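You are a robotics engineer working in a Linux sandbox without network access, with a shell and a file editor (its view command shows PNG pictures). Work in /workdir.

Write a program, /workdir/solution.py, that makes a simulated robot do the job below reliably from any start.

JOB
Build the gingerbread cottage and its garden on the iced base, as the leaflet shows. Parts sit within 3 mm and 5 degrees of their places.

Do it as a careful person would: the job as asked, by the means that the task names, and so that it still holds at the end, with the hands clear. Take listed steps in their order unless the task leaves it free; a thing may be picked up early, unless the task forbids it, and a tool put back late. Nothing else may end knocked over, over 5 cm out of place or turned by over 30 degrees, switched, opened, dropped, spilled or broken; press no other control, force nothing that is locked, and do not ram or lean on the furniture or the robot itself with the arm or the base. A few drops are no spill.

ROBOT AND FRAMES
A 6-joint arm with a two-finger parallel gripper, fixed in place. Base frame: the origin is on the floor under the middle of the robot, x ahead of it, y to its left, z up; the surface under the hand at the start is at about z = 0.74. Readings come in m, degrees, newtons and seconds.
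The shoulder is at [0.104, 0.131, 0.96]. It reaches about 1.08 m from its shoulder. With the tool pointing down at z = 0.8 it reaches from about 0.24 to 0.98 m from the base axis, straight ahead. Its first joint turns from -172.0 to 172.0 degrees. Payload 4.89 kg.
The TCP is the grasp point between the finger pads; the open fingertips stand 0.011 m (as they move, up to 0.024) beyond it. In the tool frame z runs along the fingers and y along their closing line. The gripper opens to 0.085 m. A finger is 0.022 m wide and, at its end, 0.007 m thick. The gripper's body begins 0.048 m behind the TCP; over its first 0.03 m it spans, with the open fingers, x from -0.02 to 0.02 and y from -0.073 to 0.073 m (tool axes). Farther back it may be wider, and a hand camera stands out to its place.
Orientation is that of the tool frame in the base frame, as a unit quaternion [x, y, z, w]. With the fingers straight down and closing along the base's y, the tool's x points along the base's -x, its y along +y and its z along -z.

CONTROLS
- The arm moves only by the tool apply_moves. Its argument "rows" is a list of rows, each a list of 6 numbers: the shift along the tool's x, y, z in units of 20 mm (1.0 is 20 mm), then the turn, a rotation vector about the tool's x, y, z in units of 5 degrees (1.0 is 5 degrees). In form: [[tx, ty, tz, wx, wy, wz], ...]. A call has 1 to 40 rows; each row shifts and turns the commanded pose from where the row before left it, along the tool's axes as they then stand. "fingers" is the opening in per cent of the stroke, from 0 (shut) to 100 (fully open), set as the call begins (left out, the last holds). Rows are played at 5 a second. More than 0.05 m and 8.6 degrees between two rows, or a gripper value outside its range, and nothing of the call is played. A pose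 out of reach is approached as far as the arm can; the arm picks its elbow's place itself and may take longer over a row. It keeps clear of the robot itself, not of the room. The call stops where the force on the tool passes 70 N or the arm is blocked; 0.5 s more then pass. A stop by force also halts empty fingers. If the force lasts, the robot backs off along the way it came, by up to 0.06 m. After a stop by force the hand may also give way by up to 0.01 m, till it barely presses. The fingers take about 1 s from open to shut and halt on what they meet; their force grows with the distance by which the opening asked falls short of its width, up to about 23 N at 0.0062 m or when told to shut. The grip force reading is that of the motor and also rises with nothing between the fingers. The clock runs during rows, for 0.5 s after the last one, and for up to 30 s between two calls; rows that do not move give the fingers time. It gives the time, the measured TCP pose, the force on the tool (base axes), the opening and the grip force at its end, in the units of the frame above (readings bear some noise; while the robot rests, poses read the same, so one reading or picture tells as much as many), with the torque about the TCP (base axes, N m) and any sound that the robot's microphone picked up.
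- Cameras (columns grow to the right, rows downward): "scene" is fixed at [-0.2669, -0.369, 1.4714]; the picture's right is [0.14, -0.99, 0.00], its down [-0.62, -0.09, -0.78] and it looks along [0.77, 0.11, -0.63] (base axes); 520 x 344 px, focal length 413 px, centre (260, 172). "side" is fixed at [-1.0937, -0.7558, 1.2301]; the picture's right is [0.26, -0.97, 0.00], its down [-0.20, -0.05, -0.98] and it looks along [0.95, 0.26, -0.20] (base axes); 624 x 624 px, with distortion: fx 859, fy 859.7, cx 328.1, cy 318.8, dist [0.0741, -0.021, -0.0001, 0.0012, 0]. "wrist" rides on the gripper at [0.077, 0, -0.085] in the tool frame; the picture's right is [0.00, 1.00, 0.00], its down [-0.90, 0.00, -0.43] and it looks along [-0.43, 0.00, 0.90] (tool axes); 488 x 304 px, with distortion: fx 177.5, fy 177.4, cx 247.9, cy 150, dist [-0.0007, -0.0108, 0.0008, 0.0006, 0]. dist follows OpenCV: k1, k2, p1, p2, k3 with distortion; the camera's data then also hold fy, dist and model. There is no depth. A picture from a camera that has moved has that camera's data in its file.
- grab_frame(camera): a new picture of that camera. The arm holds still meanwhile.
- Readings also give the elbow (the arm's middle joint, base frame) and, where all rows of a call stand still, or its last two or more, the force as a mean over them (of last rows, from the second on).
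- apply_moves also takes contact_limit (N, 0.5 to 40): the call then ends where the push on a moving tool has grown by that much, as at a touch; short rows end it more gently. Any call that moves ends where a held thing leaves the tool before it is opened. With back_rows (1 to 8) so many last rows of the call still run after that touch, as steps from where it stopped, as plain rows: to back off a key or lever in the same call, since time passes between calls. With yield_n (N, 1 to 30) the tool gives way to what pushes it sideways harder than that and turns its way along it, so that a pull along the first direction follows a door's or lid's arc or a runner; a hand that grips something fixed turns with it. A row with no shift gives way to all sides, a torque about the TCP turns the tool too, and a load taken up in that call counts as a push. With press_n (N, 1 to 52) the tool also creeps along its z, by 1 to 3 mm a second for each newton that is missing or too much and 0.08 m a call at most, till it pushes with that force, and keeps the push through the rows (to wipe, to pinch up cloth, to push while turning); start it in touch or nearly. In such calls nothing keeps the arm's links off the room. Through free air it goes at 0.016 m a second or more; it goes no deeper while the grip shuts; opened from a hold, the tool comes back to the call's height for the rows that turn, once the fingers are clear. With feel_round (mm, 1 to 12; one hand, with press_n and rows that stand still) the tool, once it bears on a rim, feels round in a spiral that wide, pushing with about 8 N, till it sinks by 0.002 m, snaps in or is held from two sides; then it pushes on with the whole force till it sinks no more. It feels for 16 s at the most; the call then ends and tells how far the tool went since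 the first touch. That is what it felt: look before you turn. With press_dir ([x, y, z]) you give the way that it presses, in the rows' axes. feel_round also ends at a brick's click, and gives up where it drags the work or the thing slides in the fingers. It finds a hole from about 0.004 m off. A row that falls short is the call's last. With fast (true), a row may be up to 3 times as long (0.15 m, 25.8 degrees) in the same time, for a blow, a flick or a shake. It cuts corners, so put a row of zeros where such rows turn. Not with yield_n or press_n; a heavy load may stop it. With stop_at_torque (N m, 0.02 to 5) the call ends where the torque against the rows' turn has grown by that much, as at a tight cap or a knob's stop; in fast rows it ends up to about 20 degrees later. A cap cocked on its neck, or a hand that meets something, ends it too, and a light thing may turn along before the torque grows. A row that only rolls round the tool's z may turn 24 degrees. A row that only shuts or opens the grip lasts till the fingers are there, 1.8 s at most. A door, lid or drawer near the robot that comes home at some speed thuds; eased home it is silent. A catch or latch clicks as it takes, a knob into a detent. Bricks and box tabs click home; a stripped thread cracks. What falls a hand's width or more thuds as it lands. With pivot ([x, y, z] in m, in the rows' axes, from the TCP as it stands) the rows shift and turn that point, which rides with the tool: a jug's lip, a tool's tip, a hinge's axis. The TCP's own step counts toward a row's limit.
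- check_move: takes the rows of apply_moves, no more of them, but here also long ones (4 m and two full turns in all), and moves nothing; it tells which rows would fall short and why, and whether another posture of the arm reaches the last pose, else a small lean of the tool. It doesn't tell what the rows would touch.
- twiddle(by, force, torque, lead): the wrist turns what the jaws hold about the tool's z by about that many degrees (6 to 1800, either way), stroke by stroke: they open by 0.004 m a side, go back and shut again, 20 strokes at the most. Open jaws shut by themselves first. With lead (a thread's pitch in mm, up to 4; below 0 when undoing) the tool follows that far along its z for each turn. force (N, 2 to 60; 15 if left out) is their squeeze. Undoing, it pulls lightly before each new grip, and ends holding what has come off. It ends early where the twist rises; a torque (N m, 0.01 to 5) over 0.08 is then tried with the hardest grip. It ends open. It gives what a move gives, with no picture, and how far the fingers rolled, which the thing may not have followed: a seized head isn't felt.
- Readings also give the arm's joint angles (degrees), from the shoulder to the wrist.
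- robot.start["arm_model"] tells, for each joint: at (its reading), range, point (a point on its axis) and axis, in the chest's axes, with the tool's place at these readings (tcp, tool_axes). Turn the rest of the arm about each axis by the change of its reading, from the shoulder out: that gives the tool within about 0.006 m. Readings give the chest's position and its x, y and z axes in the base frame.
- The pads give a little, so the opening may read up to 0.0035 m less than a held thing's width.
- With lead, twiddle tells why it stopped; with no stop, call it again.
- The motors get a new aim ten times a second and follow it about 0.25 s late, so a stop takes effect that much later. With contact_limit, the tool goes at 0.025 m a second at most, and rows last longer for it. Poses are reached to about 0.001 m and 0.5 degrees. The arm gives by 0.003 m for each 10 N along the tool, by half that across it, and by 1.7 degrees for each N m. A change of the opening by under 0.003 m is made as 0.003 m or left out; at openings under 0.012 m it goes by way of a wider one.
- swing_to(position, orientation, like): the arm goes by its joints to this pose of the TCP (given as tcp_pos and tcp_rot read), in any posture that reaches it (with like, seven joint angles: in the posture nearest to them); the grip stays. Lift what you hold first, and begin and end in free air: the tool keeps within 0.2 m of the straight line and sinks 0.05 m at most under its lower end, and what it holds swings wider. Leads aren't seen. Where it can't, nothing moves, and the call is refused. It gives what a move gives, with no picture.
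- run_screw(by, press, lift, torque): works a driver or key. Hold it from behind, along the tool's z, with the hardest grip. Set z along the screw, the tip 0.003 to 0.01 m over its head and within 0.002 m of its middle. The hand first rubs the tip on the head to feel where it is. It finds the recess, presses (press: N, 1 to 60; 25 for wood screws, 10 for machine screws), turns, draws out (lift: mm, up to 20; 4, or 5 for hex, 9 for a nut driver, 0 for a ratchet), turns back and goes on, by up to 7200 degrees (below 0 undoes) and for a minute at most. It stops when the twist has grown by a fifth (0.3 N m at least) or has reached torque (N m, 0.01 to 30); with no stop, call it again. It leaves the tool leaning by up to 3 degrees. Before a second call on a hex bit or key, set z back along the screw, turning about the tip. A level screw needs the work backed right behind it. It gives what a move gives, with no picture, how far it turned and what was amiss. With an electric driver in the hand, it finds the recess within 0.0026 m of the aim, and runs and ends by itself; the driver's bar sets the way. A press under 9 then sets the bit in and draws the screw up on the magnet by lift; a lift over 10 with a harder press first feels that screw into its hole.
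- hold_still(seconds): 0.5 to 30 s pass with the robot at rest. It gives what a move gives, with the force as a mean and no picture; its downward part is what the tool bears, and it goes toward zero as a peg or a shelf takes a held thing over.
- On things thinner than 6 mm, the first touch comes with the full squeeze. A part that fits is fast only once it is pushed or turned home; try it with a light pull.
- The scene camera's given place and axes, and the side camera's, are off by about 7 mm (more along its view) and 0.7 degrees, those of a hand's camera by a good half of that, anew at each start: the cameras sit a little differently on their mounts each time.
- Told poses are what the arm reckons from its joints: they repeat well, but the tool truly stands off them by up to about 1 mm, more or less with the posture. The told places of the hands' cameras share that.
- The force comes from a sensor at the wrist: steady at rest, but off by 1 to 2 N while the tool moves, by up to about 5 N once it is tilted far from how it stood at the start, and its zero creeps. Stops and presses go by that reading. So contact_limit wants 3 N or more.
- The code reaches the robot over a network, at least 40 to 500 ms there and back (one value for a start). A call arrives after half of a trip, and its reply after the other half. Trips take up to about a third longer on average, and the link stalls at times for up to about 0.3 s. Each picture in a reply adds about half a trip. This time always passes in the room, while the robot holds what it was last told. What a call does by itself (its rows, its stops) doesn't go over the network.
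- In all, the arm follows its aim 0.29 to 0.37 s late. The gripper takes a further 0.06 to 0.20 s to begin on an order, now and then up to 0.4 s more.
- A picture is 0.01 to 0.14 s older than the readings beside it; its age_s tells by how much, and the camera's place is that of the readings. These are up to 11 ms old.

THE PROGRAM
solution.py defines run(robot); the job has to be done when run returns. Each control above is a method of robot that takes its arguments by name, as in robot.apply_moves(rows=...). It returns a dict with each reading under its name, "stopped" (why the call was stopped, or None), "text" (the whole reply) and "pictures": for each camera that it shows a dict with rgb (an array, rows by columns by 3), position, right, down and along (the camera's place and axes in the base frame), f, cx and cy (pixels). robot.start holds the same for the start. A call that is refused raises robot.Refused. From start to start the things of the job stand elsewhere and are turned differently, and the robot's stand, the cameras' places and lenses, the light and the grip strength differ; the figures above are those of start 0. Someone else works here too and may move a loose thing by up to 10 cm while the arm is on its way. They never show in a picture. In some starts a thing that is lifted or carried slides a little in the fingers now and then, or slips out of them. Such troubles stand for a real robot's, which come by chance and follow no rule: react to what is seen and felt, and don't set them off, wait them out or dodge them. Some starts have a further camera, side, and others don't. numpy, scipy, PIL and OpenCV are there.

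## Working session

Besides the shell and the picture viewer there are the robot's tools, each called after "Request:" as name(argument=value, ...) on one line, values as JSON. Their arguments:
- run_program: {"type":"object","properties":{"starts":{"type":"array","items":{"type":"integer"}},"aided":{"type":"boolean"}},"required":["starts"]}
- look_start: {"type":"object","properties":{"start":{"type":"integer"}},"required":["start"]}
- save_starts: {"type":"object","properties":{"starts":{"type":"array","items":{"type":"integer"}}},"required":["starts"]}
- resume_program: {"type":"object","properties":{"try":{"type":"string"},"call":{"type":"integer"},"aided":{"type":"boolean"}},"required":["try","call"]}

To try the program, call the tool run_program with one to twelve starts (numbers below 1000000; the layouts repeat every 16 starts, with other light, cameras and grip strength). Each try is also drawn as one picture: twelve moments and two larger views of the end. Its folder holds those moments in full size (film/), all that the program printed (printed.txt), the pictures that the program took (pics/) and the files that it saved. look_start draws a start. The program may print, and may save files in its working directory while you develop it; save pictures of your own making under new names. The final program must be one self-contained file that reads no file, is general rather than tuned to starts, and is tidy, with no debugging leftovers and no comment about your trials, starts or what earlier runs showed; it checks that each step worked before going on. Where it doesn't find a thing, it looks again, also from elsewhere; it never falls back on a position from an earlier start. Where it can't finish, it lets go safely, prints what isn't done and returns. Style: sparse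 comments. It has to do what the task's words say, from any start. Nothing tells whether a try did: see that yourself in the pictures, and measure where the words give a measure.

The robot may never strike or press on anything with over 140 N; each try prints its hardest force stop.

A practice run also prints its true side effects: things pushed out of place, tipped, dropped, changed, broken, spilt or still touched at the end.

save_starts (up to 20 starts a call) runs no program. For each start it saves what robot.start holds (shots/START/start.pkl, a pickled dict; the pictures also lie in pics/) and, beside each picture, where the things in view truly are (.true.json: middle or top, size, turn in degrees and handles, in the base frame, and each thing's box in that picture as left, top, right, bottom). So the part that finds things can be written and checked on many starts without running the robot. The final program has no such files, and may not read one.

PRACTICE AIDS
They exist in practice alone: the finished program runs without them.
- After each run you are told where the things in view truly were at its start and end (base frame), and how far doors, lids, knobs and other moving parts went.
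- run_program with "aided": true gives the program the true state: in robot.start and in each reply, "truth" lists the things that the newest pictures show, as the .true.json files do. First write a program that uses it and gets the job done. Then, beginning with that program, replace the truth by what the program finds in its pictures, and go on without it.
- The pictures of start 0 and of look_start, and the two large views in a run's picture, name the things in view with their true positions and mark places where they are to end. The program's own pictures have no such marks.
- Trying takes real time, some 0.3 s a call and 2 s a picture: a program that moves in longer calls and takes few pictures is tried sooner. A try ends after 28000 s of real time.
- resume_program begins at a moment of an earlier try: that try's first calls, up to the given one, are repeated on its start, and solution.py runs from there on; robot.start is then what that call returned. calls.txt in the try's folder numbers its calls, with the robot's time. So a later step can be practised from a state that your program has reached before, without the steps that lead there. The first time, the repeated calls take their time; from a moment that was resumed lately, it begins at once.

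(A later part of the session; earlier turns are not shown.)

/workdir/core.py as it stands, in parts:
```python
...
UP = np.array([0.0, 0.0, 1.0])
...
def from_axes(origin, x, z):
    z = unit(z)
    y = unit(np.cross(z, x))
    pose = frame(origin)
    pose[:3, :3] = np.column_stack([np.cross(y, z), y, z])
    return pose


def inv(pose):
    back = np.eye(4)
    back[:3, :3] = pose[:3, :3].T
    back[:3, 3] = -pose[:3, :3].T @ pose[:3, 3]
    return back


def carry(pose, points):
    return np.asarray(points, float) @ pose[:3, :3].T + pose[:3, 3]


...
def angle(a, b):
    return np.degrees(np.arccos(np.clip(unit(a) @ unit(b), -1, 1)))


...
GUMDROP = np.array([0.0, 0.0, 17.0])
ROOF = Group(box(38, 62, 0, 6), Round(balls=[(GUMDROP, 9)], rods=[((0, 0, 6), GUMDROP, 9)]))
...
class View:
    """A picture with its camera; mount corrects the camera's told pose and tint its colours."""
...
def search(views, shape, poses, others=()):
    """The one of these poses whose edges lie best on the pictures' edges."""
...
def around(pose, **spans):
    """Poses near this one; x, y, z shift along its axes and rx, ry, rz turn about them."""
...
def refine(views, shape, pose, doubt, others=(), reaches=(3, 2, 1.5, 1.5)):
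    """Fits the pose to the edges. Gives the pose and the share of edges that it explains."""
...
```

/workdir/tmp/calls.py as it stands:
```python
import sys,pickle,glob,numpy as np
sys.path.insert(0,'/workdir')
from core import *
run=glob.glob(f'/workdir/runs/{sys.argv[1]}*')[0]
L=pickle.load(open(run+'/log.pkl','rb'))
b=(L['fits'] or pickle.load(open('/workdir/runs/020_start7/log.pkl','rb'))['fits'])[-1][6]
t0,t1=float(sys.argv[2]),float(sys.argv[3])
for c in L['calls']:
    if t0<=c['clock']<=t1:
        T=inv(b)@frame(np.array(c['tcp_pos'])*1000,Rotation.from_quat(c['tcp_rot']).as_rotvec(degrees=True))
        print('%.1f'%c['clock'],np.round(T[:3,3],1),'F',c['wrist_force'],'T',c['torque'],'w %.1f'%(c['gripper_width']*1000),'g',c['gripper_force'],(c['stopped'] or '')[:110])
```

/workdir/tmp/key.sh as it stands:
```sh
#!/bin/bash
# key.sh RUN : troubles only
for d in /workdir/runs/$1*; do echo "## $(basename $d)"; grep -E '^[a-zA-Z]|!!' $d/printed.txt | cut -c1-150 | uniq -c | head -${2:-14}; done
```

```bash
cd /workdir && ls runs | tail -12; ls runs/029_start2; ls runs/029_start2/film; tmp/key.sh 029 30; cat shots/0/pics/*scene*.true.json | python3 -c "
import json,sys
d=json.load(sys.stdin)
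print(type(d))
for t in (d if isinstance(d,list) else d.get('things',[])): print(t)
"
```

```text
023_start7
024_start7
025_start7
026_start7
027_start7
028_start7
029_start0
029_start1
029_start2
029_start4
029_start5
029_start6
calls.txt
film
film.png
log.pkl
pics
printed.txt
solution.py
00_0s.png
01_51s.png
02_88s.png
03_141s.png
04_233s.png
05_340s.png
06_530s.png
07_695s.png
08_869s.png
09_1074s.png
10_1261s.png
11_1490s.png
## 029_start0
      4 left roof: it did not come to lie on the gables
      1 Stopped: the left roof could not be put in its place. Not done: left roof, right roof, candy stick, notched tree, pointed tree, lollipop
      1 END t=269 cpu 15 views 35 not done: ['left roof', 'right roof', 'candy stick', 'notched tree', 'pointed tree', 'lollipop']
## 029_start1
      1 right roof: it was not found
      1 left roof: no viewpoint is free
      1   !! t=373.1 ['out of reach, approached as far as the arm can: row 4 (row 4: joint 3 at its end (1 is at the shoulder); short by 0.006 m and 0.0 degre
      1   !! t=374.5 ['out of reach, approached as far as the arm can: row 3 (row 3: joint 3 at its end (1 is at the shoulder); short by 0.005 m and 0.0 degre
      1 left roof: no viewpoint is free
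      1   !! t=377.5 ['out of reach, approached as far as the arm can: row 3 (row 3: joint 3 at its end (1 is at the shoulder); short by 0.005 m and 0.0 degre
      1   !! t=378.9 ['out of reach, approached as far as the arm can: row 3 (row 3: joint 3 at its end (1 is at the shoulder); short by 0.005 m and 0.0 degre
      1 left roof: no viewpoint is free
      1   !! t=382.3 ['out of reach, approached as far as the arm can: row 3 (row 3: joint 3 at its end (1 is at the shoulder); short by 0.005 m and 0.0 degre
      1   !! t=383.7 ['out of reach, approached as far as the arm can: row 3 (row 3: joint 3 at its end (1 is at the shoulder); short by 0.005 m and 0.0 degre
      1 left roof: no viewpoint is free
      1   !! t=386.9 ['out of reach, approached as far as the arm can: row 3 (row 3: joint 3 at its end (1 is at the shoulder); short by 0.005 m and 0.0 degre
      1   !! t=388.3 ['out of reach, approached as far as the arm can: row 3 (row 3: joint 3 at its end (1 is at the shoulder); short by 0.006 m and 0.0 degre
      1 left roof: no viewpoint is free
      1   !! t=391.6 ['out of reach, approached as far as the arm can: row 3 (row 3: joint 3 at its end (1 is at the shoulder); short by 0.005 m and 0.0 degre
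      1   !! t=393.0 ['out of reach, approached as far as the arm can: row 3 (row 3: joint 3 at its end (1 is at the shoulder); short by 0.006 m and 0.0 degre
      1 left roof: no viewpoint is free
      1   !! t=396.3 ['out of reach, approached as far as the arm can: row 3 (row 3: joint 3 at its end (1 is at the shoulder); short by 0.005 m and 0.0 degre
      1   !! t=397.7 ['out of reach, approached as far as the arm can: row 3 (row 3: joint 3 at its end (1 is at the shoulder); short by 0.006 m and 0.0 degre
      1 left roof: no viewpoint is free
      1   !! t=400.9 ['out of reach, approached as far as the arm can: row 3 (row 3: joint 3 at its end (1 is at the shoulder); short by 0.005 m and 0.0 degre
      1   !! t=402.3 ['out of reach, approached as far as the arm can: row 3 (row 3: joint 3 at its end (1 is at the shoulder); short by 0.006 m and 0.0 degre
      1 left roof: no viewpoint is free
      1   !! t=405.7 ['out of reach, approached as far as the arm can: row 3 (row 3: joint 3 at its end (1 is at the shoulder); short by 0.006 m and 0.0 degre
      1   !! t=407.1 ['out of reach, approached as far as the arm can: row 3 (row 3: joint 3 at its end (1 is at the shoulder); short by 0.006 m and 0.0 degre
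      1 Stopped: the left roof could not be put in its place. Not done: left roof, right roof, candy stick, notched tree, pointed tree, lollipop
      1 The hand could not be taken away: a pose is out of reach.
      1 END t=407 cpu 25 views 57 not done: ['left roof', 'right roof', 'candy stick', 'notched tree', 'pointed tree', 'lollipop']
## 029_start2
      1   !! t=181.3 ['stopped in row 12: the held thing left the tool; the commanded pose is now the measured one']
      1 door gable: it slipped out of the fingers
      3 door gable: it was not found
      1 door gable: the fingers did not close on it
      1 door gable: the hand has no room to take it
      1 Stopped: the door gable could not be put in its place. Not done: door gable, left roof, right roof, candy stick, notched tree, pointed tree, lollipop
      1 END t=1490 cpu 282 views 280 not done: ['door gable', 'left roof', 'right roof', 'candy stick', 'notched tree', 'pointed tree', 'lollipop']
## 029_start4
      4 left roof: it did not come to lie on the gables
      1 Stopped: the left roof could not be put in its place. Not done: left roof, right roof, candy stick, notched tree, pointed tree, lollipop
      1 END t=351 cpu 20 views 40 not done: ['left roof', 'right roof', 'candy stick', 'notched tree', 'pointed tree', 'lollipop']
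## 029_start5
      1   !! t=49.6 ['stopped in row 23: the held thing left the tool; the commanded pose is now the measured one']
      1 right wall: it slipped out of the fingers
      4 right wall: the hand has no room to take it
      1 Stopped: the right wall could not be put in its place. Not done: right wall, left wall, window gable, door gable, left roof, right roof, candy stick, 
      1 END t=134 cpu 11 views 22 not done: ['right wall', 'left wall', 'window gable', 'door gable', 'left roof', 'right roof', 'candy stick', 'notched tree'
## 029_start6
      1   !! t=147.2 ['stopped in row 11: the held thing left the tool; the commanded pose is now the measured one']
      1 window gable: it slipped out of the fingers
      2 window gable: it was not found
      3 window gable: the hand has no room to take it
      1 Stopped: the window gable could not be put in its place. Not done: window gable, door gable, left roof, right roof, candy stick, notched tree, pointed
      1 END t=1049 cpu 188 views 183 not done: ['window gable', 'door gable', 'left roof', 'right roof', 'candy stick', 'notched tree', 'pointed tree', 'lolli
<class 'dict'>
{'name': 'gingerbread wall', 'centre': [0.668, -0.032, 0.783], 'size': [0.116, 0.007, 0.066], 'yaw': -135.0, 'tilt': 0, 'foot_top_z': [0.75, 0.816], 'box': [175, 121, 199, 156]}
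{'name': 'gingerbread wall', 'centre': [0.718, -0.081, 0.783], 'size': [0.116, 0.007, 0.066], 'yaw': -135.0, 'tilt': 0, 'foot_top_z': [0.75, 0.816], 'box': [196, 114, 219, 148]}
{'name': 'door gable', 'centre': [0.767, -0.131, 0.809], 'size': [0.141, 0.007, 0.118], 'yaw': -135.0, 'tilt': 0, 'foot_top_z': [0.75, 0.868], 'box': [214, 99, 241, 140]}
{'name': 'window gable', 'centre': [0.817, -0.18, 0.809], 'size': [0.141, 0.007, 0.118], 'yaw': -135.0, 'tilt': 0, 'foot_top_z': [0.75, 0.868], 'box': [233, 92, 260, 132]}
{'name': 'gingerbread roof', 'centre': [0.293, -0.421, 0.763], 'size': [0.076, 0.124, 0.026], 'yaw': -45.0, 'tilt': 0, 'foot_top_z': [0.75, 0.776], 'box': [284, 240, 350, 296]}
{'name': 'gingerbread roof', 'centre': [0.364, -0.491, 0.763], 'size': [0.076, 0.124, 0.026], 'yaw': -45.0, 'tilt': 0, 'foot_top_z': [0.75, 0.776], 'box': [318, 221, 382, 272]}
{'name': 'striped candy stick', 'centre': [0.247, -0.537, 0.77], 'size': [0.012, 0.12, 0.012], 'yaw': -135.0, 'tilt': 0, 'foot_top_z': [0.764, 0.776], 'box': [352, 269, 396, 304]}
{'name': 'notched tree biscuit', 'centre': [0.442, -0.548, 0.791], 'size': [0.064, 0.007, 0.082], 'yaw': -135.0, 'tilt': 0, 'foot_top_z': [0.75, 0.832], 'box': [362, 195, 385, 228]}
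{'name': 'pointed tree biscuit', 'centre': [0.371, -0.619, 0.802], 'size': [0.064, 0.007, 0.104], 'yaw': -135.0, 'tilt': 0, 'foot_top_z': [0.75, 0.854], 'box': [396, 216, 421, 256]}
{'name': 'orange lollipop', 'centre': [0.761, -0.284, 0.754], 'size': [0.03, 0.03, 0.081], 'yaw': 11.0, 'tilt': 89, 'foot_top_z': [0.734, 0.773], 'box': [264, 132, 290, 141]}
{'name': 'iced cottage base', 'centre': [0.527, -0.315, 0.759], 'size': [0.256, 0.196, 0.018], 'yaw': -135.0, 'tilt': 0, 'foot_top_z': [0.75, 0.768], 'box': [222, 151, 339, 235]}
{'name': 'grey biscuit board', 'centre': [0.527, -0.315, 0.755], 'size': [0.84, 0.3, 0.03], 'yaw': -135.0, 'tilt': 0, 'foot_top_z': [0.74, 0.77], 'box': [156, 107, 453, 344]}
```

View /workdir/start0/pics/000_wrist.png

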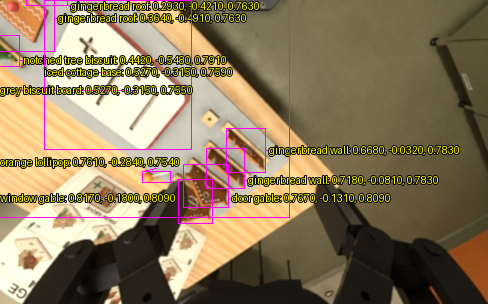

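View /workdir/runs/029_start2/film.png

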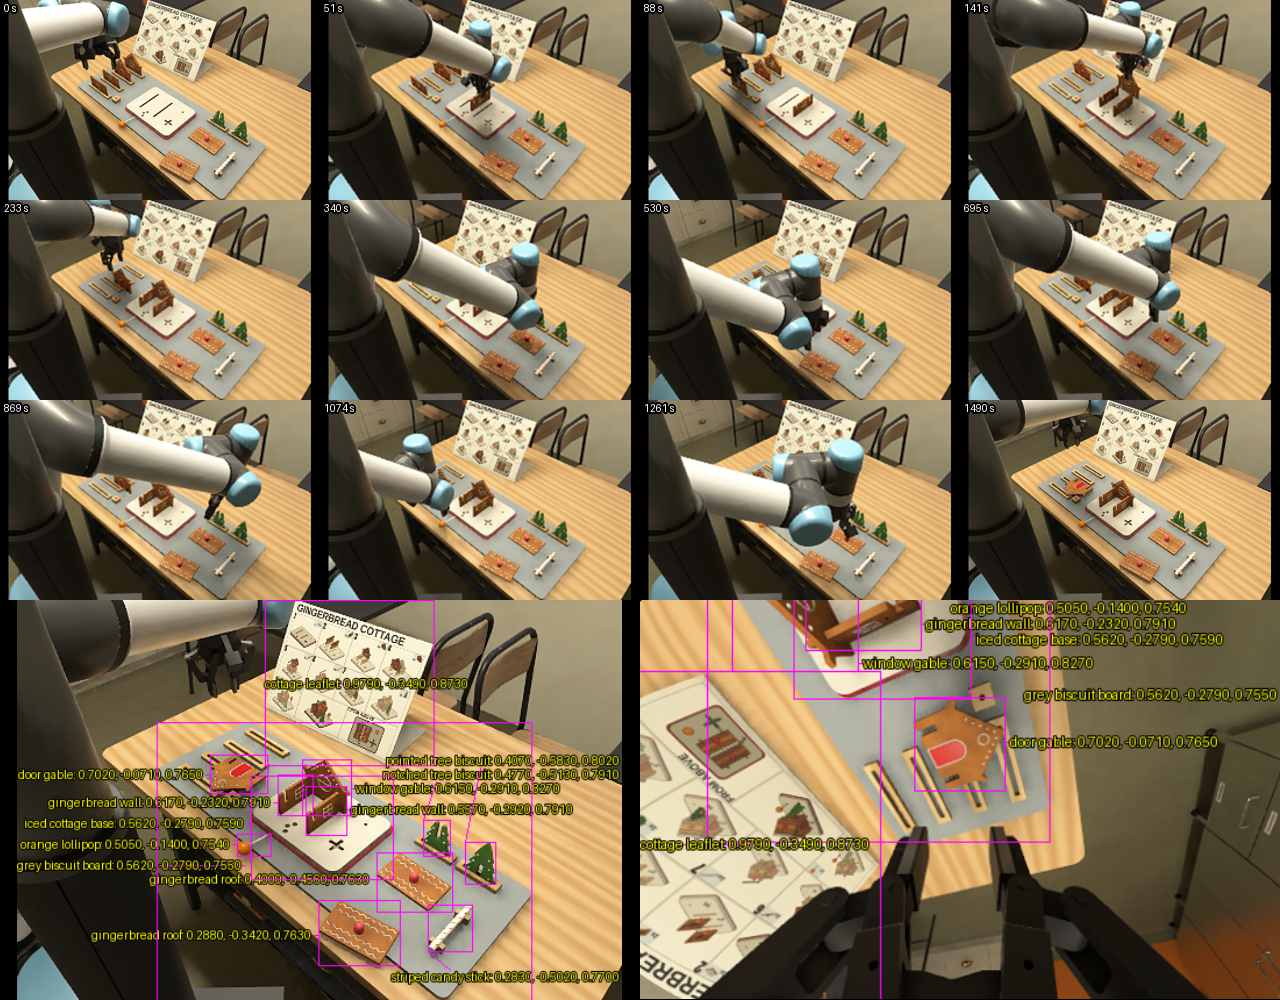

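```bash
cd /workdir && grep -n "" runs/029_start0/printed.txt | sed -n 55,150p | cut -c1-220
```

```text
55:  fit#21 GABLE v[21] 0.73 by [0.1, 1.0, -0.2] [0.8, -0.2, 0.3] at [-30.2, 46.5, 17.6] [1.0, -0.1, 0.4]
56:== confirm door gable t=149 cpu 9 call 77
57:  fit#22 GABLE v[22] 0.68 by [0.4, 0.3, -0.1] [0.3, -0.0, 0.3] at [-300.6, 40.3, -0.1] [-0.4, -0.0, 0.3]
58:== fetch door gable t=153 cpu 9 call 79
59:  fit#23 GABLE v[22, 23] 0.75 by [0.2, 0.3, -0.2] [-0.1, -0.1, -0.4] at [-300.4, 40.6, -0.3] [-0.5, -0.1, -0.1]
60:  feel left 0.00 [-0.2 -0.5  0.1]  [ 0.3 -0.2  0.7] w 23.9 g 0.1
61:  grasped w 6.5 g 19.7 held [0.2, 0.2, 101.9] [-179.9, 0.3, -0.0]
62:== put door gable t=165 cpu 9 call 86
63:  feel left 17.19 [ -0.5  -0.3 -17.2] stop [0.5 0.  1.4] w 6.8 g 8.1
64:  touch-down: hung lower by 15.7
65:  T v24 true-est [-0.2 -1.3  0.4] tilt 1
66:  fit#24 GABLE v[24] 0.63 by [0.0, 0.3, 0.0] [-0.5, 0.0, 0.2] at [-30.4, -34.5, 88.9] [-0.4, 0.2, 0.3]
67:  fit#25 BASE_TOP v[24] 0.97 by [0.3, 0.2, 0.2] [0.0, 0.0, -0.0] at [0.3, 0.2, 0.2] [0.0, 0.0, -0.0]
68:  feel left 1.92 [-0.3 -0.5 -1.9] stop [ 0.3 -0.6  1. ] w 6.8 g 8.6
69:== confirm door gable t=192 cpu 10 call 97
70:  fit#26 GABLE v[25] 0.74 by [-1.1, 0.2, -0.6] [-0.1, 0.0, 0.0] at [-30.9, -33.9, 17.0] [0.0, -0.1, -0.1]
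71:== hunt left roof t=195 cpu 10 call 99
72:  fit#27 ROOF v[27, 28] 0.91 by [0.4, 0.7, 0.9] [0.1, 0.8, -0.6] at [239.9, -92.1, 0.9] [0.7, 0.5, -89.9]
73:== fetch left roof t=206 cpu 13 call 106
74:  fit#28 ROOF v[29] 0.99 by [-0.7, -0.3, -0.4] [0.0, -0.6, -0.0] at [239.6, -91.4, 0.5] [0.3, 0.1, -90.0]
75:  feel left 0.00 [-0.  -0.2 -0.3]  [ 0.  -0.5  0.3] w 38.8 g 0.0
76:  grasped w 18.4 g 9.8 held [0.0, 0.2, 32.3] [179.7, -0.0, -0.3]
77:== put left roof t=221 cpu 13 call 113
78:  T v30 true-est [-6.6 -0.3  6.1] tilt 42
79:  fit#29 ROOF v[30] 0.41 by [-0.1, 0.0, 0.1] [0.1, -0.3, -0.3] at [-70.6, 4.8, 123.3] [0.3, -41.0, -0.4]
80:  fit#30 BASE_TOP v[30] 0.94 by [0.3, -0.1, 0.3] [0.0, 0.0, -0.0] at [0.3, -0.1, 0.3] [0.0, 0.0, -0.0]
81:  feel left 0.00 [-0.4  0.2 -0.6]  [0.2 1.1 2.9] w 18.1 g 9.8
82:left roof: it did not come to lie on the gables
83:  feel left 0.00 [-0.5  0.4 -0.4]  [-0.5  1.1  1.9] w 18.1 g 9.7
84:== put left roof t=237 cpu 14 call 119
85:  T v31 true-est [-12.3  -0.5  13.2] tilt 46
86:  fit#31 ROOF v[31] 0.46 by [-0.1, 0.0, -0.3] [0.0, -0.1, -0.3] at [-76.8, 5.0, 130.9] [0.0, -40.6, -0.5]
87:  fit#32 BASE_TOP v[31] 0.93 by [0.5, -0.1, 0.2] [0.0, 0.0, -0.0] at [0.5, -0.1, 0.2] [0.0, 0.0, -0.0]
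88:  feel left 0.80 [-0.2  0.  -0.8] stop [-0.5  1.8  2.9] w 18.1 g 9.8
89:left roof: it did not come to lie on the gables
90:  feel left 0.00 [-0.7 -0.1 -0.1]  [-1.2  1.7  2.4] w 18.1 g 9.9
91:== put left roof t=245 cpu 14 call 124
92:  T v32 true-est [-11.1  -0.3  10.9] tilt 45
93:  fit#33 ROOF v[32] 0.55 by [0.2, 0.7, 0.8] [0.8, -0.2, -0.5] at [-76.1, 6.2, 131.1] [1.2, -45.1, -0.0]
94:  fit#34 BASE_TOP v[32] 0.90 by [0.7, 0.2, 0.3] [0.0, 0.0, 0.0] at [0.7, 0.2, 0.3] [0.0, 0.0, 0.0]
95:  feel left 0.00 [ 0.1  0.1 -1.2]  [1.4 2.2 5.2] w 18.1 g 10.2
96:left roof: it did not come to lie on the gables
97:  feel left 0.00 [-0.2  0.4 -0.1]  [-0.9  1.3  2.1] w 18.1 g 9.7
98:== put left roof t=252 cpu 14 call 129
99:  T v33 true-est [-10.   -1.   11.1] tilt 45
100:  fit#35 ROOF v[33] 0.48 by [0.3, 0.4, 0.4] [0.6, -0.1, -0.2] at [-81.6, 5.0, 124.3] [0.5, -41.9, -0.1]
101:  fit#36 BASE_TOP v[33] 0.85 by [0.5, 0.0, 0.2] [0.0, 0.0, 0.0] at [0.5, 0.0, 0.2] [0.0, 0.0, 0.0]
102:  feel left 0.00 [-0.6  0.1 -1.1]  [-0.4  2.5  3.4] w 18.1 g 10.1
103:left roof: it did not come to lie on the gables
104:  feel left 0.00 [-0.4  0.5  0.1]  [-0.9  1.2  2.3] w 18.1 g 9.0
105:== put left roof t=259 cpu 15 call 134
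106:  T v34 true-est [-5.7 -1.7 16.5] tilt 45
107:  fit#37 ROOF v[34] 0.82 by [0.1, 0.1, -0.2] [0.2, 0.4, 0.2] at [-70.7, 5.0, 136.7] [0.1, -41.9, 0.0]
108:  fit#38 BASE_TOP v[34] 0.98 by [0.4, -0.1, 0.1] [0.0, 0.0, -0.0] at [0.4, -0.1, 0.1] [0.0, 0.0, -0.0]
109:  feel left 1.74 [ 0.6 -0.1 -1.7] stop [-1.1  1.4  4.4] w 18.1 g 9.6
110:Stopped: the left roof could not be put in its place. Not done: left roof, right roof, candy stick, notched tree, pointed tree, lollipop
111:
112:
113:
114:
115:
116:
117:
118:
119:
120:
121:
122:
123:
124:
125:
126:
127:
128:
129:
130:
131:
132:
133:
134:
135:
136:
137:
138:
139:
140:
141:
142:
143:
144:
145:
146:
147:
148:
149:
150:
```

```bash
cd /workdir && S=2 python3 tmp/fits.py 029:0 28 29 31 33 35 37; python3 tmp/calls.py 029_start0 215 270; grep -n "roof" -A12 runs/029_start4/printed.txt | cut -c1-200 | head -80
```

```text
215.0 [239.5 -91.5  55.1] F [0.8, -0.4, 1.4] T [0.04, 0.13, 0.01] w 38.8 g 0.0 
216.7 [239.7 -91.4  32.8] F [0.0, -0.5, 0.3] T [0.07, 0.02, -0.01] w 38.8 g 0.0 
219.2 [239.6 -91.6  32.8] F [0.8, -0.7, 0.2] T [0.16, 0.09, 0.0] w 18.4 g 9.8 
221.3 [239.2 -91.7  72.8] F [0.9, -0.6, -0.5] T [0.09, 0.14, -0.02] w 18.4 g 10.2 
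230.3 [-98.1   4.5 177.5] F [0.5, 0.3, 2.6] T [0.17, -0.19, -0.04] w 18.1 g 9.5 
231.6 [-98.    4.7 154. ] F [0.1, 1.1, 2.3] T [0.07, -0.2, 0.03] w 18.1 g 10.0 
233.3 [-98.1   4.6 146.9] F [-0.3, 1.5, 2.3] T [0.06, -0.26, 0.11] w 18.1 g 10.0 
235.4 [-85.1   4.8 134.2] F [0.2, 1.1, 2.9] T [0.15, -0.26, 0.03] w 18.1 g 9.8 
237.4 [-85.    4.6 159. ] F [-0.5, 1.1, 1.9] T [0.07, -0.24, 0.08] w 18.1 g 9.7 
238.7 [-104.6    5.1  158.8] F [0.2, 1.1, 2.1] T [0.07, -0.2, 0.03] w 18.1 g 9.2 
240.3 [-97.8   5.1 143.7] F [-0.8, 1.3, 3.3] T [0.18, -0.39, 0.15] w 18.1 g 10.1 
242.9 [-85.3   4.8 131.4] F [-0.5, 1.8, 2.9] T [0.1, -0.31, 0.17] w 18.1 g 9.8 stopped in row 7: the force on the tool changed by as much as was asked; the commanded pose now lies on the ro
244.8 [-85.7   4.9 156.1] F [-1.2, 1.7, 2.4] T [0.09, -0.36, 0.19] w 18.1 g 9.9 
246.2 [-105.5    5.3  156.1] F [-0.3, 1.3, 3.0] T [0.17, -0.33, 0.09] w 18.1 g 9.6 
247.8 [-96.8   5.2 142.4] F [-0.5, 1.2, 3.3] T [0.18, -0.36, 0.11] w 18.1 g 9.9 
249.7 [-84.8   4.9 131.3] F [1.4, 2.2, 5.2] T [0.16, -0.24, 0.06] w 18.1 g 10.2 
251.7 [-84.1   4.6 155.4] F [-0.9, 1.3, 2.1] T [0.1, -0.3, 0.11] w 18.1 g 9.7 
253.0 [-104.6    4.7  155.4] F [0.0, 1.5, 3.1] T [0.15, -0.32, 0.09] w 18.1 g 9.5 
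254.6 [-92.6   5.2 147.8] F [-0.9, 1.5, 2.0] T [0.09, -0.3, 0.16] w 18.1 g 9.5 
256.8 [-80.5   5.  135.3] F [-0.4, 2.5, 3.4] T [0.08, -0.38, 0.24] w 18.1 g 10.1 
258.7 [-79.4   4.5 159.8] F [-0.9, 1.2, 2.3] T [0.13, -0.32, 0.12] w 18.1 g 9.0 
260.1 [-99.4   4.7 160.5] F [-0.6, 0.9, 3.2] T [0.21, -0.39, 0.09] w 18.1 g 9.7 
261.6 [-97.8   4.7 140.5] F [-0.7, 1.8, 3.5] T [0.2, -0.43, 0.21] w 18.1 g 10.3 
263.9 [-85.9   4.8 128.7] F [-1.1, 1.4, 4.4] T [0.21, -0.39, 0.18] w 18.1 g 9.6 stopped in row 7: the force on the tool changed by as much as was asked; the commanded pose now lies on the ro
265.3 [-85.9   4.8 128.8] F [-1.4, 1.6, 3.6] T [0.17, -0.42, 0.23] w 32.5 g 0.1 
267.2 [-120.8    5.1  148.5] F [-0.9, 1.8, 3.4] T [0.14, -0.37, 0.2] w 32.5 g 0.1 
268.8 [-120.7    5.3  208.4] F [-0.6, 1.7, 3.4] T [0.14, -0.34, 0.15] w 32.5 g 0.1 
71:== hunt left roof t=213 cpu 10 call 105
72-  fit#27 ROOF v[27, 28] 0.90 by [0.5, 0.8, 0.2] [-0.0, 1.1, -1.1] at [240.3, -90.2, 1.0] [0.8, 0.9, -89.9]
73:== fetch left roof t=226 cpu 13 call 112
74-  fit#28 ROOF v[29] 1.00 by [-0.8, 0.0, -0.3] [-0.0, -0.9, -0.0] at [240.3, -89.4, 0.7] [0.1, 0.2, -90.0]
75-  feel left 0.00 [0.3 0.1 0.1]  [ 0.2  0.  -0.1] w 39.2 g 0.0
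76-  grasped w 18.0 g 15.5 held [-0.5, 0.1, 31.8] [179.7, -0.0, 0.3]
77:== put left roof t=241 cpu 13 call 119
78-  T v30 true-est [-7.9 -0.7  9.6] tilt 45
79-  fit#29 ROOF v[30] 0.52 by [-0.6, 0.2, 0.0] [0.3, -0.6, -0.2] at [-72.8, 6.4, 126.0] [0.5, -39.5, -0.0]
80-  fit#30 BASE_TOP v[30] 0.96 by [-0.2, 0.0, 0.0] [0.0, 0.0, 0.0] at [-0.2, 0.0, 0.0] [0.0, 0.0, 0.0]
81-  feel left 0.00 [ 0.6 -0.2 -0.5]  [1.3 1.8 0.6] w 18.0 g 15.4
82:left roof: it did not come to lie on the gables
83-  feel left 0.00 [ 0.2 -0.1  0.1]  [ 0.3  1.1 -1. ] w 18.0 g 15.2
84:== put left roof t=258 cpu 14 call 125
85-  T v31 true-est [-12.1  -0.7  13.9] tilt 48
86-  fit#31 ROOF v[31] 0.57 by [-0.1, 0.1, 0.2] [0.2, 0.2, -0.7] at [-73.7, 5.6, 131.3] [0.5, -43.3, -0.6]
87-  fit#32 BASE_TOP v[31] 0.97 by [0.1, -0.1, 0.2] [0.0, 0.0, -0.0] at [0.1, -0.1, 0.2] [0.0, 0.0, -0.0]
88-  feel left 1.43 [ 0.6 -1.1 -1.4] stop [0.2 1.6 0.4] w 18.0 g 14.8
89:== confirm left roof t=267 cpu 14 call 131
90-  fit#33 ROOF v[32] 0.64 by [0.2, 0.2, 0.4] [1.9, 1.5, 0.3] at [-56.0, 6.2, 106.9] [1.6, -43.5, 0.7]
91:== hunt left roof t=274 cpu 14 call 133
92-  fit#34 ROOF v[34, 35] 0.96 by [0.6, 0.6, -0.7] [0.1, 2.6, 0.3] at [240.1, 10.0, 0.7] [2.1, 1.9, -90.0]
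93:== fetch left roof t=286 cpu 18 call 140
94-  fit#35 ROOF v[36] 0.68 by [0.7, -0.2, 0.0] [0.0, -0.0, -0.1] at [239.9, 9.3, 0.7] [2.1, 1.9, -90.1]
95-  feel left 0.00 [0.3 0.3 0.5]  [-0.6  0.  -0.1] w 39.2 g 0.1
96-  grasped w 18.4 g 12.9 held [-0.2, -0.4, 32.0] [180.0, -0.3, 0.3]
97:== put left roof t=301 cpu 18 call 147
98-  T v37 true-est [-10.3  -0.2   8.6] tilt 47
99-  fit#36 ROOF v[37] 0.62 by [0.1, 0.2, -0.3] [0.4, -0.5, -0.6] at [-69.7, 5.9, 130.7] [0.4, -45.5, -0.2]
100-  fit#37 BASE_TOP v[37] 0.93 by [-0.2, -0.1, 0.0] [0.0, 0.0, -0.0] at [-0.2, -0.1, 0.0] [0.0, 0.0, -0.0]
101-  landed off 4.63 mm 0.36 deg
102-  feel left 22.91 [ -0.7  -0.3 -22.9] stop [2.  2.7 2.6] w 18.4 g 13.0
103:left roof: it did not come to lie on the gables
104-  feel left 0.00 [-0.9 -0.4  1.1]  [-0.2  1.1 -1.5] w 18.4 g 13.2
105:== put left roof t=317 cpu 19 call 153
106-  T v38 true-est [-14.9  -0.8   9. ] tilt 45
107-  fit#38 ROOF v[38] 0.38 by [0.4, -0.0, -0.1] [0.0, -0.1, 0.1] at [-71.3, 5.6, 133.5] [-0.0, -39.3, -0.1]
108-  fit#39 BASE_TOP v[38] 0.92 by [0.4, -0.1, 0.2] [0.0, 0.0, -0.0] at [0.4, -0.1, 0.2] [0.0, 0.0, -0.0]
109-  landed off 4.27 mm 0.19 deg
110-  feel left 22.96 [  0.1  -0.6 -23. ] stop [1.3 3.5 3.8] w 18.4 g 12.7
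111:left roof: it did not come to lie on the gables
112-  feel left 0.00 [-0.6 -0.4  1.5]  [ 0.4  1.  -1. ] w 18.4 g 12.6
113:== put left roof t=323 cpu 19 call 158
114-  T v39 true-est [-15.4  -0.9   9.3] tilt 45
115-  fit#40 ROOF v[39] 0.52 by [0.5, -0.0, -0.3] [-0.0, -0.5, -0.1] at [-69.9, 5.0, 133.1] [-0.1, -42.6, -0.1]
116-  fit#41 BASE_TOP v[39] 0.93 by [0.3, 0.1, 0.1] [0.0, 0.0, -0.0] at [0.3, 0.1, 0.1] [0.0, 0.0, -0.0]
117-  landed off 4.11 mm 0.27 deg
118-  feel left 22.50 [  0.5  -0.1 -22.5] stop [1.2 2.3 3.7] w 18.4 g 12.8
119:left roof: it did not come to lie on the gables
120-  feel left 0.00 [-0.2 -0.4  1.3]  [ 0.2  1.4 -1.2] w 18.4 g 12.8
121:Stopped: the left roof could not be put in its place. Not done: left roof, right roof, candy stick, notched tree, pointed tree, lollipop
122:== put_back left roof t=330 cpu 19 call 163
123-  feel left 0.00 [1.  0.3 0.6]  [0.  0.6 2.1] w 18.4 g 12.8
124-
125-
126-
127-
128-
129-
130-
131-
132-
133-
134-
--
170:END t=351 cpu 20 views 40 not done: ['left roof', 'right roof', 'candy stick', 'notched tree', 'pointed tree', 'lollipop']
```

View /workdir/tmp/a.png

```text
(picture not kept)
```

```bash
cd /workdir && cat > tmp/roof1.py <<'EOF'
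import sys; sys.path.insert(0,'/workdir')
from core import *
import pickle, glob, copy
def plain(view, k):
    v = copy.copy(view)
    rgb = cv2.morphologyEx(view.rgb, cv2.MORPH_OPEN, cv2.getStructuringElement(cv2.MORPH_ELLIPSE, (k, k))) if k else view.rgb
    soft = cv2.GaussianBlur(rgb, (0, 0), 0.5)
    v.slopes = [cv2.Scharr(soft, cv2.CV_32F, *way) / 32 for way in ((1, 0), (0, 1))]
    v.rgb = rgb
    return v
ims=[]
for run in sorted(glob.glob('runs/0[12]*')):
    try: L=pickle.load(open(run+'/log.pkl','rb'))
    except Exception: continue
    if 'truth' not in L or not L['fits']: continue
    b=L['fits'][-1][6]
    for n,(vw,h,tr) in enumerate(zip(L['views'],L['held'],L['truth'])):
        if not h or 'roof' not in h[0] or not tr: continue
        view=View(*vw); held=h[1]
        ts=[t for t in tr if 'roof' in t['name']]
        t=min(ts,key=lambda t: np.linalg.norm(np.array(t['centre'])*1000-view.tool[:3,3]))
        c=np.array(t['centre'])*1000
        s='%s v%d tilt %d'%(run[5:],n,t['tilt'])
        for k in (0,5,7):
            v=plain(view,k)
            knob = from_axes(carry(view.tool @ held, GUMDROP), view.tool[:3, 0], view.tool[:3, 2])
            poses = around(knob, x=(10, 1), z=(12, 1), ry=(6, 1.5)) @ inv(knob) @ view.tool @ held
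            pose, share = refine([v], ROOF, search([v], ROOF, poses), (1, 0.5, 1, 1, 1, 1))
            s+=' | k%d %.2f %s t%.1f'%(k,share,np.round(carry(inv(pose),c)-(0,0,13),1),angle(pose[:3,2],UP))
        print(s)
        if len(ims)<3: ims.append(np.hstack([plain(view,k).rgb[60:230,140:360,::-1] for k in (0,5,7)]))
cv2.imwrite('tmp/a.png',cv2.resize(np.vstack(ims).clip(0,255).astype('u1'),None,fx=2,fy=2,interpolation=cv2.INTER_CUBIC))
EOF
python3 tmp/roof1.py
```

```text
018_start0 v40 tilt 0 | k0 0.95 [-3.2 -0.2  2.2] t0.5 | k5 0.95 [-3.2 -0.1  2.2] t0.5 | k7 0.94 [-3.1 -0.1  2.2] t0.6
018_start0 v41 tilt 0 | k0 0.80 [-3.5  0.3  2.4] t0.5 | k5 0.79 [-3.4  0.3  2.4] t0.7 | k7 0.81 [-3.4  0.3  2.4] t0.7
018_start0 v42 tilt 0 | k0 0.95 [-3.4 -0.7  1.2] t1.4 | k5 0.92 [-3.6 -0.7  1.8] t0.4 | k7 0.90 [-3.6 -0.7  1.9] t0.4
018_start0 v43 tilt 0 | k0 0.85 [-3.1  0.2  1.6] t1.5 | k5 0.84 [-3.1  0.2  1.7] t1.6 | k7 0.81 [-3.3  0.2  2.4] t0.3
018_start0 v44 tilt 0 | k0 0.48 [-3.5  0.8  1.9] t6.0 | k5 0.45 [-3.4  0.8  2.4] t3.9 | k7 0.52 [-3.7  0.8  3. ] t2.9
018_start0 v47 tilt 0 | k0 0.95 [-3.5  0.1  1.6] t0.3 | k5 0.95 [-3.5  0.1  1.7] t0.2 | k7 0.94 [-3.5  0.1  1.7] t0.2
018_start0 v48 tilt 0 | k0 0.94 [-3.3 -0.2  2.3] t0.7 | k5 0.91 [-3.2 -0.1  2.2] t0.3 | k7 0.90 [-3.3 -0.   2.4] t1.0
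018_start0 v49 tilt 0 | k0 0.92 [-3.7  0.2  1.8] t0.8 | k5 0.93 [-3.7  0.2  1.8] t1.1 | k7 0.89 [-3.7  0.2  1.7] t1.6
018_start0 v50 tilt 0 | k0 0.86 [-3.6  0.2  1.9] t1.5 | k5 0.82 [-3.8  0.3  2.5] t0.1 | k7 0.81 [-3.8  0.3  2.5] t0.1
018_start0 v51 tilt 0 | k0 0.83 [-3.4 -0.1  1.8] t0.6 | k5 0.82 [-3.3 -0.   1.7] t1.5 | k7 0.86 [-3.3 -0.1  1.8] t0.3
018_start2 v40 tilt 0 | k0 0.77 [-2.2 -0.5  2.4] t0.6 | k5 0.80 [-2.1 -0.5  2.4] t0.7 | k7 0.79 [-2.1 -0.5  2.4] t0.8
018_start2 v41 tilt 0 | k0 0.83 [-2.4  0.1  2.4] t0.5 | k5 0.81 [-2.4  0.1  2.5] t0.6 | k7 0.81 [-2.3  0.1  2.5] t0.6
018_start2 v42 tilt 0 | k0 0.94 [-2.3 -0.6  2.6] t0.3 | k5 0.93 [-2.3 -0.6  2.6] t0.4 | k7 0.92 [-2.3 -0.6  2.6] t0.4
018_start2 v43 tilt 0 | k0 0.94 [-1.8 -0.6  2.3] t0.6 | k5 0.94 [-1.8 -0.5  2.5] t0.8 | k7 0.91 [-1.8 -0.5  2.5] t0.9
018_start2 v44 tilt 0 | k0 0.85 [-2.8 -0.4  2.5] t2.3 | k5 0.85 [-2.7 -0.4  2.5] t2.3 | k7 0.84 [-2.7 -0.4  2.6] t2.3
018_start2 v47 tilt 0 | k0 0.97 [-1.7 -0.5  2.5] t0.7 | k5 0.95 [-1.7 -0.5  2.6] t0.7 | k7 0.95 [-1.7 -0.5  2.5] t0.7
018_start2 v48 tilt 0 | k0 0.86 [-2.5 -0.   1.8] t1.9 | k5 0.88 [-2.6 -0.1  2.1] t0.7 | k7 0.87 [-2.5 -0.1  2.1] t0.7
018_start2 v49 tilt 0 | k0 0.88 [-2.4 -0.3  2.4] t1.3 | k5 0.93 [-2.3 -0.5  2.2] t1.0 | k7 0.91 [-2.3 -0.5  2.2] t1.0
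018_start2 v50 tilt 0 | k0 0.84 [-2.2 -0.6  2.5] t0.6 | k5 0.82 [-2.3 -0.5  2.7] t0.5 | k7 0.81 [-2.3 -0.5  2.8] t0.5
018_start2 v51 tilt 0 | k0 0.86 [-2.5 -0.4  2.3] t0.8 | k5 0.79 [-2.5 -0.2  2.3] t1.5 | k7 0.77 [-2.5 -0.2  2.2] t1.8
018_start4 v40 tilt 0 | k0 0.94 [-3.   0.4  3.3] t1.3 | k5 0.95 [-3.   0.3  3.6] t0.4 | k7 0.95 [-3.   0.3  3.6] t0.4
018_start4 v41 tilt 0 | k0 0.88 [-3.3 -0.2  3.9] t0.4 | k5 0.86 [-3.2 -0.2  4. ] t1.3 | k7 0.85 [-3.2 -0.2  4. ] t1.5
018_start4 v42 tilt 0 | k0 0.88 [-3.4  0.6  3.9] t1.6 | k5 0.87 [-3.6  0.6  4.1] t0.5 | k7 0.86 [-3.6  0.6  4.1] t0.5
018_start4 v43 tilt 0 | k0 0.78 [-3.2  0.8  3.2] t2.4 | k5 0.83 [-3.4  0.9  3.9] t2.2 | k7 0.82 [-3.5  0.9  4.1] t2.1
018_start4 v44 tilt 0 | k0 0.86 [-3.5  0.3  4.2] t1.1 | k5 0.85 [-3.5  0.3  4.3] t0.4 | k7 0.85 [-3.5  0.3  4.4] t0.5
018_start5 v40 tilt 0 | k0 0.98 [-3.5  1.1  2.9] t0.9 | k5 0.94 [-3.4  1.1  2.9] t0.3 | k7 0.94 [-3.4  1.1  2.9] t0.3
018_start5 v41 tilt 0 | k0 0.87 [-2.9  1.2  3.1] t0.6 | k5 0.85 [-2.7  1.2  3. ] t0.7 | k7 0.85 [-2.7  1.1  3. ] t0.8
018_start5 v42 tilt 0 | k0 0.94 [-2.9  0.5  3.5] t2.0 | k5 0.92 [-2.6  0.5  3. ] t0.5 | k7 0.90 [-2.6  0.5  3.1] t0.5
018_start5 v43 tilt 0 | k0 0.87 [-2.3  0.9  2.5] t0.7 | k5 0.83 [-2.4  0.9  2.9] t0.6 | k7 0.82 [-2.4  0.9  2.9] t0.7
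018_start5 v44 tilt 0 | k0 0.83 [-2.6  0.9  3.3] t0.5 | k5 0.84 [-2.6  0.9  3.2] t0.9 | k7 0.83 [-2.6  0.9  3.3] t0.7
018_start5 v47 tilt 0 | k0 0.97 [-2.5  1.4  2.9] t0.9 | k5 0.73 [-2.7  0.9  4.1] t3.5 | k7 0.94 [-2.5  1.3  3. ] t0.7
018_start5 v48 tilt 0 | k0 0.57 [-2.6  1.   3. ] t3.6 | k5 0.70 [-2.5  1.1  2.8] t2.0 | k7 0.70 [-2.5  1.1  2.9] t1.9
018_start5 v49 tilt 0 | k0 0.56 [-2.3  0.2  4.3] t4.7 | k5 0.56 [-2.3  0.2  4.4] t4.7 | k7 0.55 [-2.2  0.2  4.4] t4.7
018_start5 v50 tilt 0 | k0 0.54 [-2.9  0.7  4.8] t4.7 | k5 0.52 [-3.   0.8  4.5] t3.6 | k7 0.51 [-3.   0.8  4.6] t3.4
018_start5 v51 tilt 0 | k0 0.46 [2.2 0.6 3.5] t5.7 | k5 0.38 [2.1 0.6 3.5] t5.6 | k7 0.39 [2.2 0.6 3.5] t5.7
018_start6 v40 tilt 0 | k0 0.95 [-1.6 -0.3  1.8] t0.6 | k5 0.94 [-1.6 -0.3  1.8] t0.8 | k7 0.94 [-1.6 -0.3  1.8] t0.9
018_start6 v41 tilt 0 | k0 0.91 [-1.2 -0.5  2.3] t0.5 | k5 0.91 [-1.1 -0.5  2.4] t0.6 | k7 0.90 [-1.1 -0.5  2.4] t0.7
018_start8 v40 tilt 0 | k0 0.97 [-1.5 -0.2  3. ] t0.5 | k5 0.95 [-1.5 -0.1  3.1] t0.6 | k7 0.95 [-1.5 -0.1  3.1] t0.6
018_start8 v41 tilt 0 | k0 0.98 [-1.6 -0.3  2.7] t0.8 | k5 0.95 [-1.6 -0.3  2.8] t0.7 | k7 0.95 [-1.6 -0.3  2.8] t0.7
018_start8 v42 tilt 0 | k0 0.86 [-1.2 -0.2  2.3] t2.7 | k5 0.83 [-1.2 -0.2  2.4] t2.8 | k7 0.81 [-1.2 -0.2  2.4] t2.9
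018_start8 v43 tilt 0 | k0 0.92 [-1.6 -0.5  2.9] t0.6 | k5 0.88 [-1.6 -0.5  3.1] t0.7 | k7 0.88 [-1.6 -0.4  3.1] t0.8
018_start8 v44 tilt 0 | k0 0.98 [-0.9 -0.3  3.3] t0.7 | k5 0.95 [-0.9 -0.3  3.3] t0.6 | k7 0.95 [-0.9 -0.3  3.4] t0.6
018_start8 v47 tilt 0 | k0 0.95 [-0.9 -0.1  2.7] t0.9 | k5 0.95 [-0.9 -0.1  2.8] t0.5 | k7 0.95 [-0.9 -0.1  2.7] t0.5
018_start8 v48 tilt 0 | k0 0.97 [-0.6 -0.3  2.7] t0.6 | k5 0.94 [-0.6 -0.3  2.7] t0.6 | k7 0.93 [-0.6 -0.3  2.7] t0.6
018_start8 v49 tilt 0 | k0 0.92 [-1.2 -0.9  2.1] t1.3 | k5 0.91 [-1.2 -0.9  2. ] t1.8 | k7 0.82 [-1.1 -0.9  1.7] t2.3
018_start8 v50 tilt 0 | k0 0.84 [-0.5 -0.3  1.9] t2.4 | k5 0.80 [-0.5 -0.3  2.1] t2.6 | k7 0.79 [-0.5 -0.3  2.1] t2.6
018_start8 v51 tilt 0 | k0 0.88 [-0.8 -0.2  1.7] t2.3 | k5 0.93 [-0.9 -0.2  1.9] t2.1 | k7 0.95 [-1.1 -0.1  2.5] t0.9
020_start7 v30 tilt 45 | k0 0.68 [ 2.  -0.4  1.1] t42.7 | k5 0.55 [ 1.7 -0.4  1.2] t42.5 | k7 0.56 [ 1.5 -0.5  1.2] t42.5
020_start7 v36 tilt 47 | k0 0.50 [-0.6  0.3  3.1] t42.4 | k5 0.52 [0.6 0.4 3.1] t44.0 | k7 0.53 [0.6 0.4 3.1] t44.1
029_start0 v30 tilt 42 | k0 0.41 [ 0.8 -0.3  4.9] t41.0 | k5 0.52 [-0.2 -0.7  1.2] t38.9 | k7 0.53 [-0.2 -0.7  1.3] t39.0
029_start0 v31 tilt 46 | k0 0.46 [-0.  -0.6  3.3] t40.6 | k5 0.57 [-0.8 -0.6  1.7] t38.6 | k7 0.51 [-0.8 -0.7  1.7] t38.7
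029_start0 v32 tilt 45 | k0 0.55 [-0.2 -0.8  1.8] t45.2 | k5 0.52 [-0.2 -0.5  1.2] t41.6 | k7 0.53 [-0.2 -0.5  1.4] t41.9
029_start0 v33 tilt 45 | k0 0.48 [ 8.6 -1.1  2.1] t41.9 | k5 0.61 [ 0.1 -1.2  1.6] t40.3 | k7 0.48 [ 0.2 -1.3  1.7] t42.1
029_start0 v34 tilt 45 | k0 0.82 [-0.2 -2.   1.3] t41.9 | k5 0.82 [-0.1 -2.   1.9] t41.8 | k7 0.79 [-0.1 -2.   2. ] t41.9
029_start1 v30 tilt 45 | k0 0.56 [0.7 0.2 0.9] t39.4 | k5 0.46 [0.  0.3 1. ] t41.0 | k7 0.45 [0.1 0.3 1. ] t40.9
029_start1 v36 tilt 45 | k0 0.49 [ 0.4 -0.   2.8] t42.0 | k5 0.44 [-1.2  0.   1.5] t41.7 | k7 0.45 [-1.2  0.   1.4] t41.8
029_start4 v30 tilt 45 | k0 0.52 [ 1.9 -0.7  4.4] t39.5 | k5 0.47 [-0.2 -0.7  2.7] t39.1 | k7 0.45 [ 0.1 -0.7  2.9] t39.3
029_start4 v31 tilt 48 | k0 0.57 [ 0.2 -0.8  5.1] t43.3 | k5 0.49 [-0.9 -0.7  4.3] t42.1 | k7 0.48 [-0.8 -0.7  4.3] t42.2
029_start4 v37 tilt 47 | k0 0.62 [-5.2 -0.3  3.7] t45.5 | k5 0.29 [-7.  -0.3  2.9] t40.4 | k7 0.31 [-7.5 -0.1  3.6] t38.9
029_start4 v38 tilt 45 | k0 0.38 [-11.4  -0.9   2.9] t39.3 | k5 0.39 [-11.1  -0.9   3.4] t41.2 | k7 0.38 [-11.   -0.9   3.6] t42.5
029_start4 v39 tilt 45 | k0 0.52 [-10.7  -1.    4.3] t42.6 | k5 0.46 [-10.6  -1.    4.3] t42.5 | k7 0.47 [-10.2  -1.    4.2] t42.5
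```

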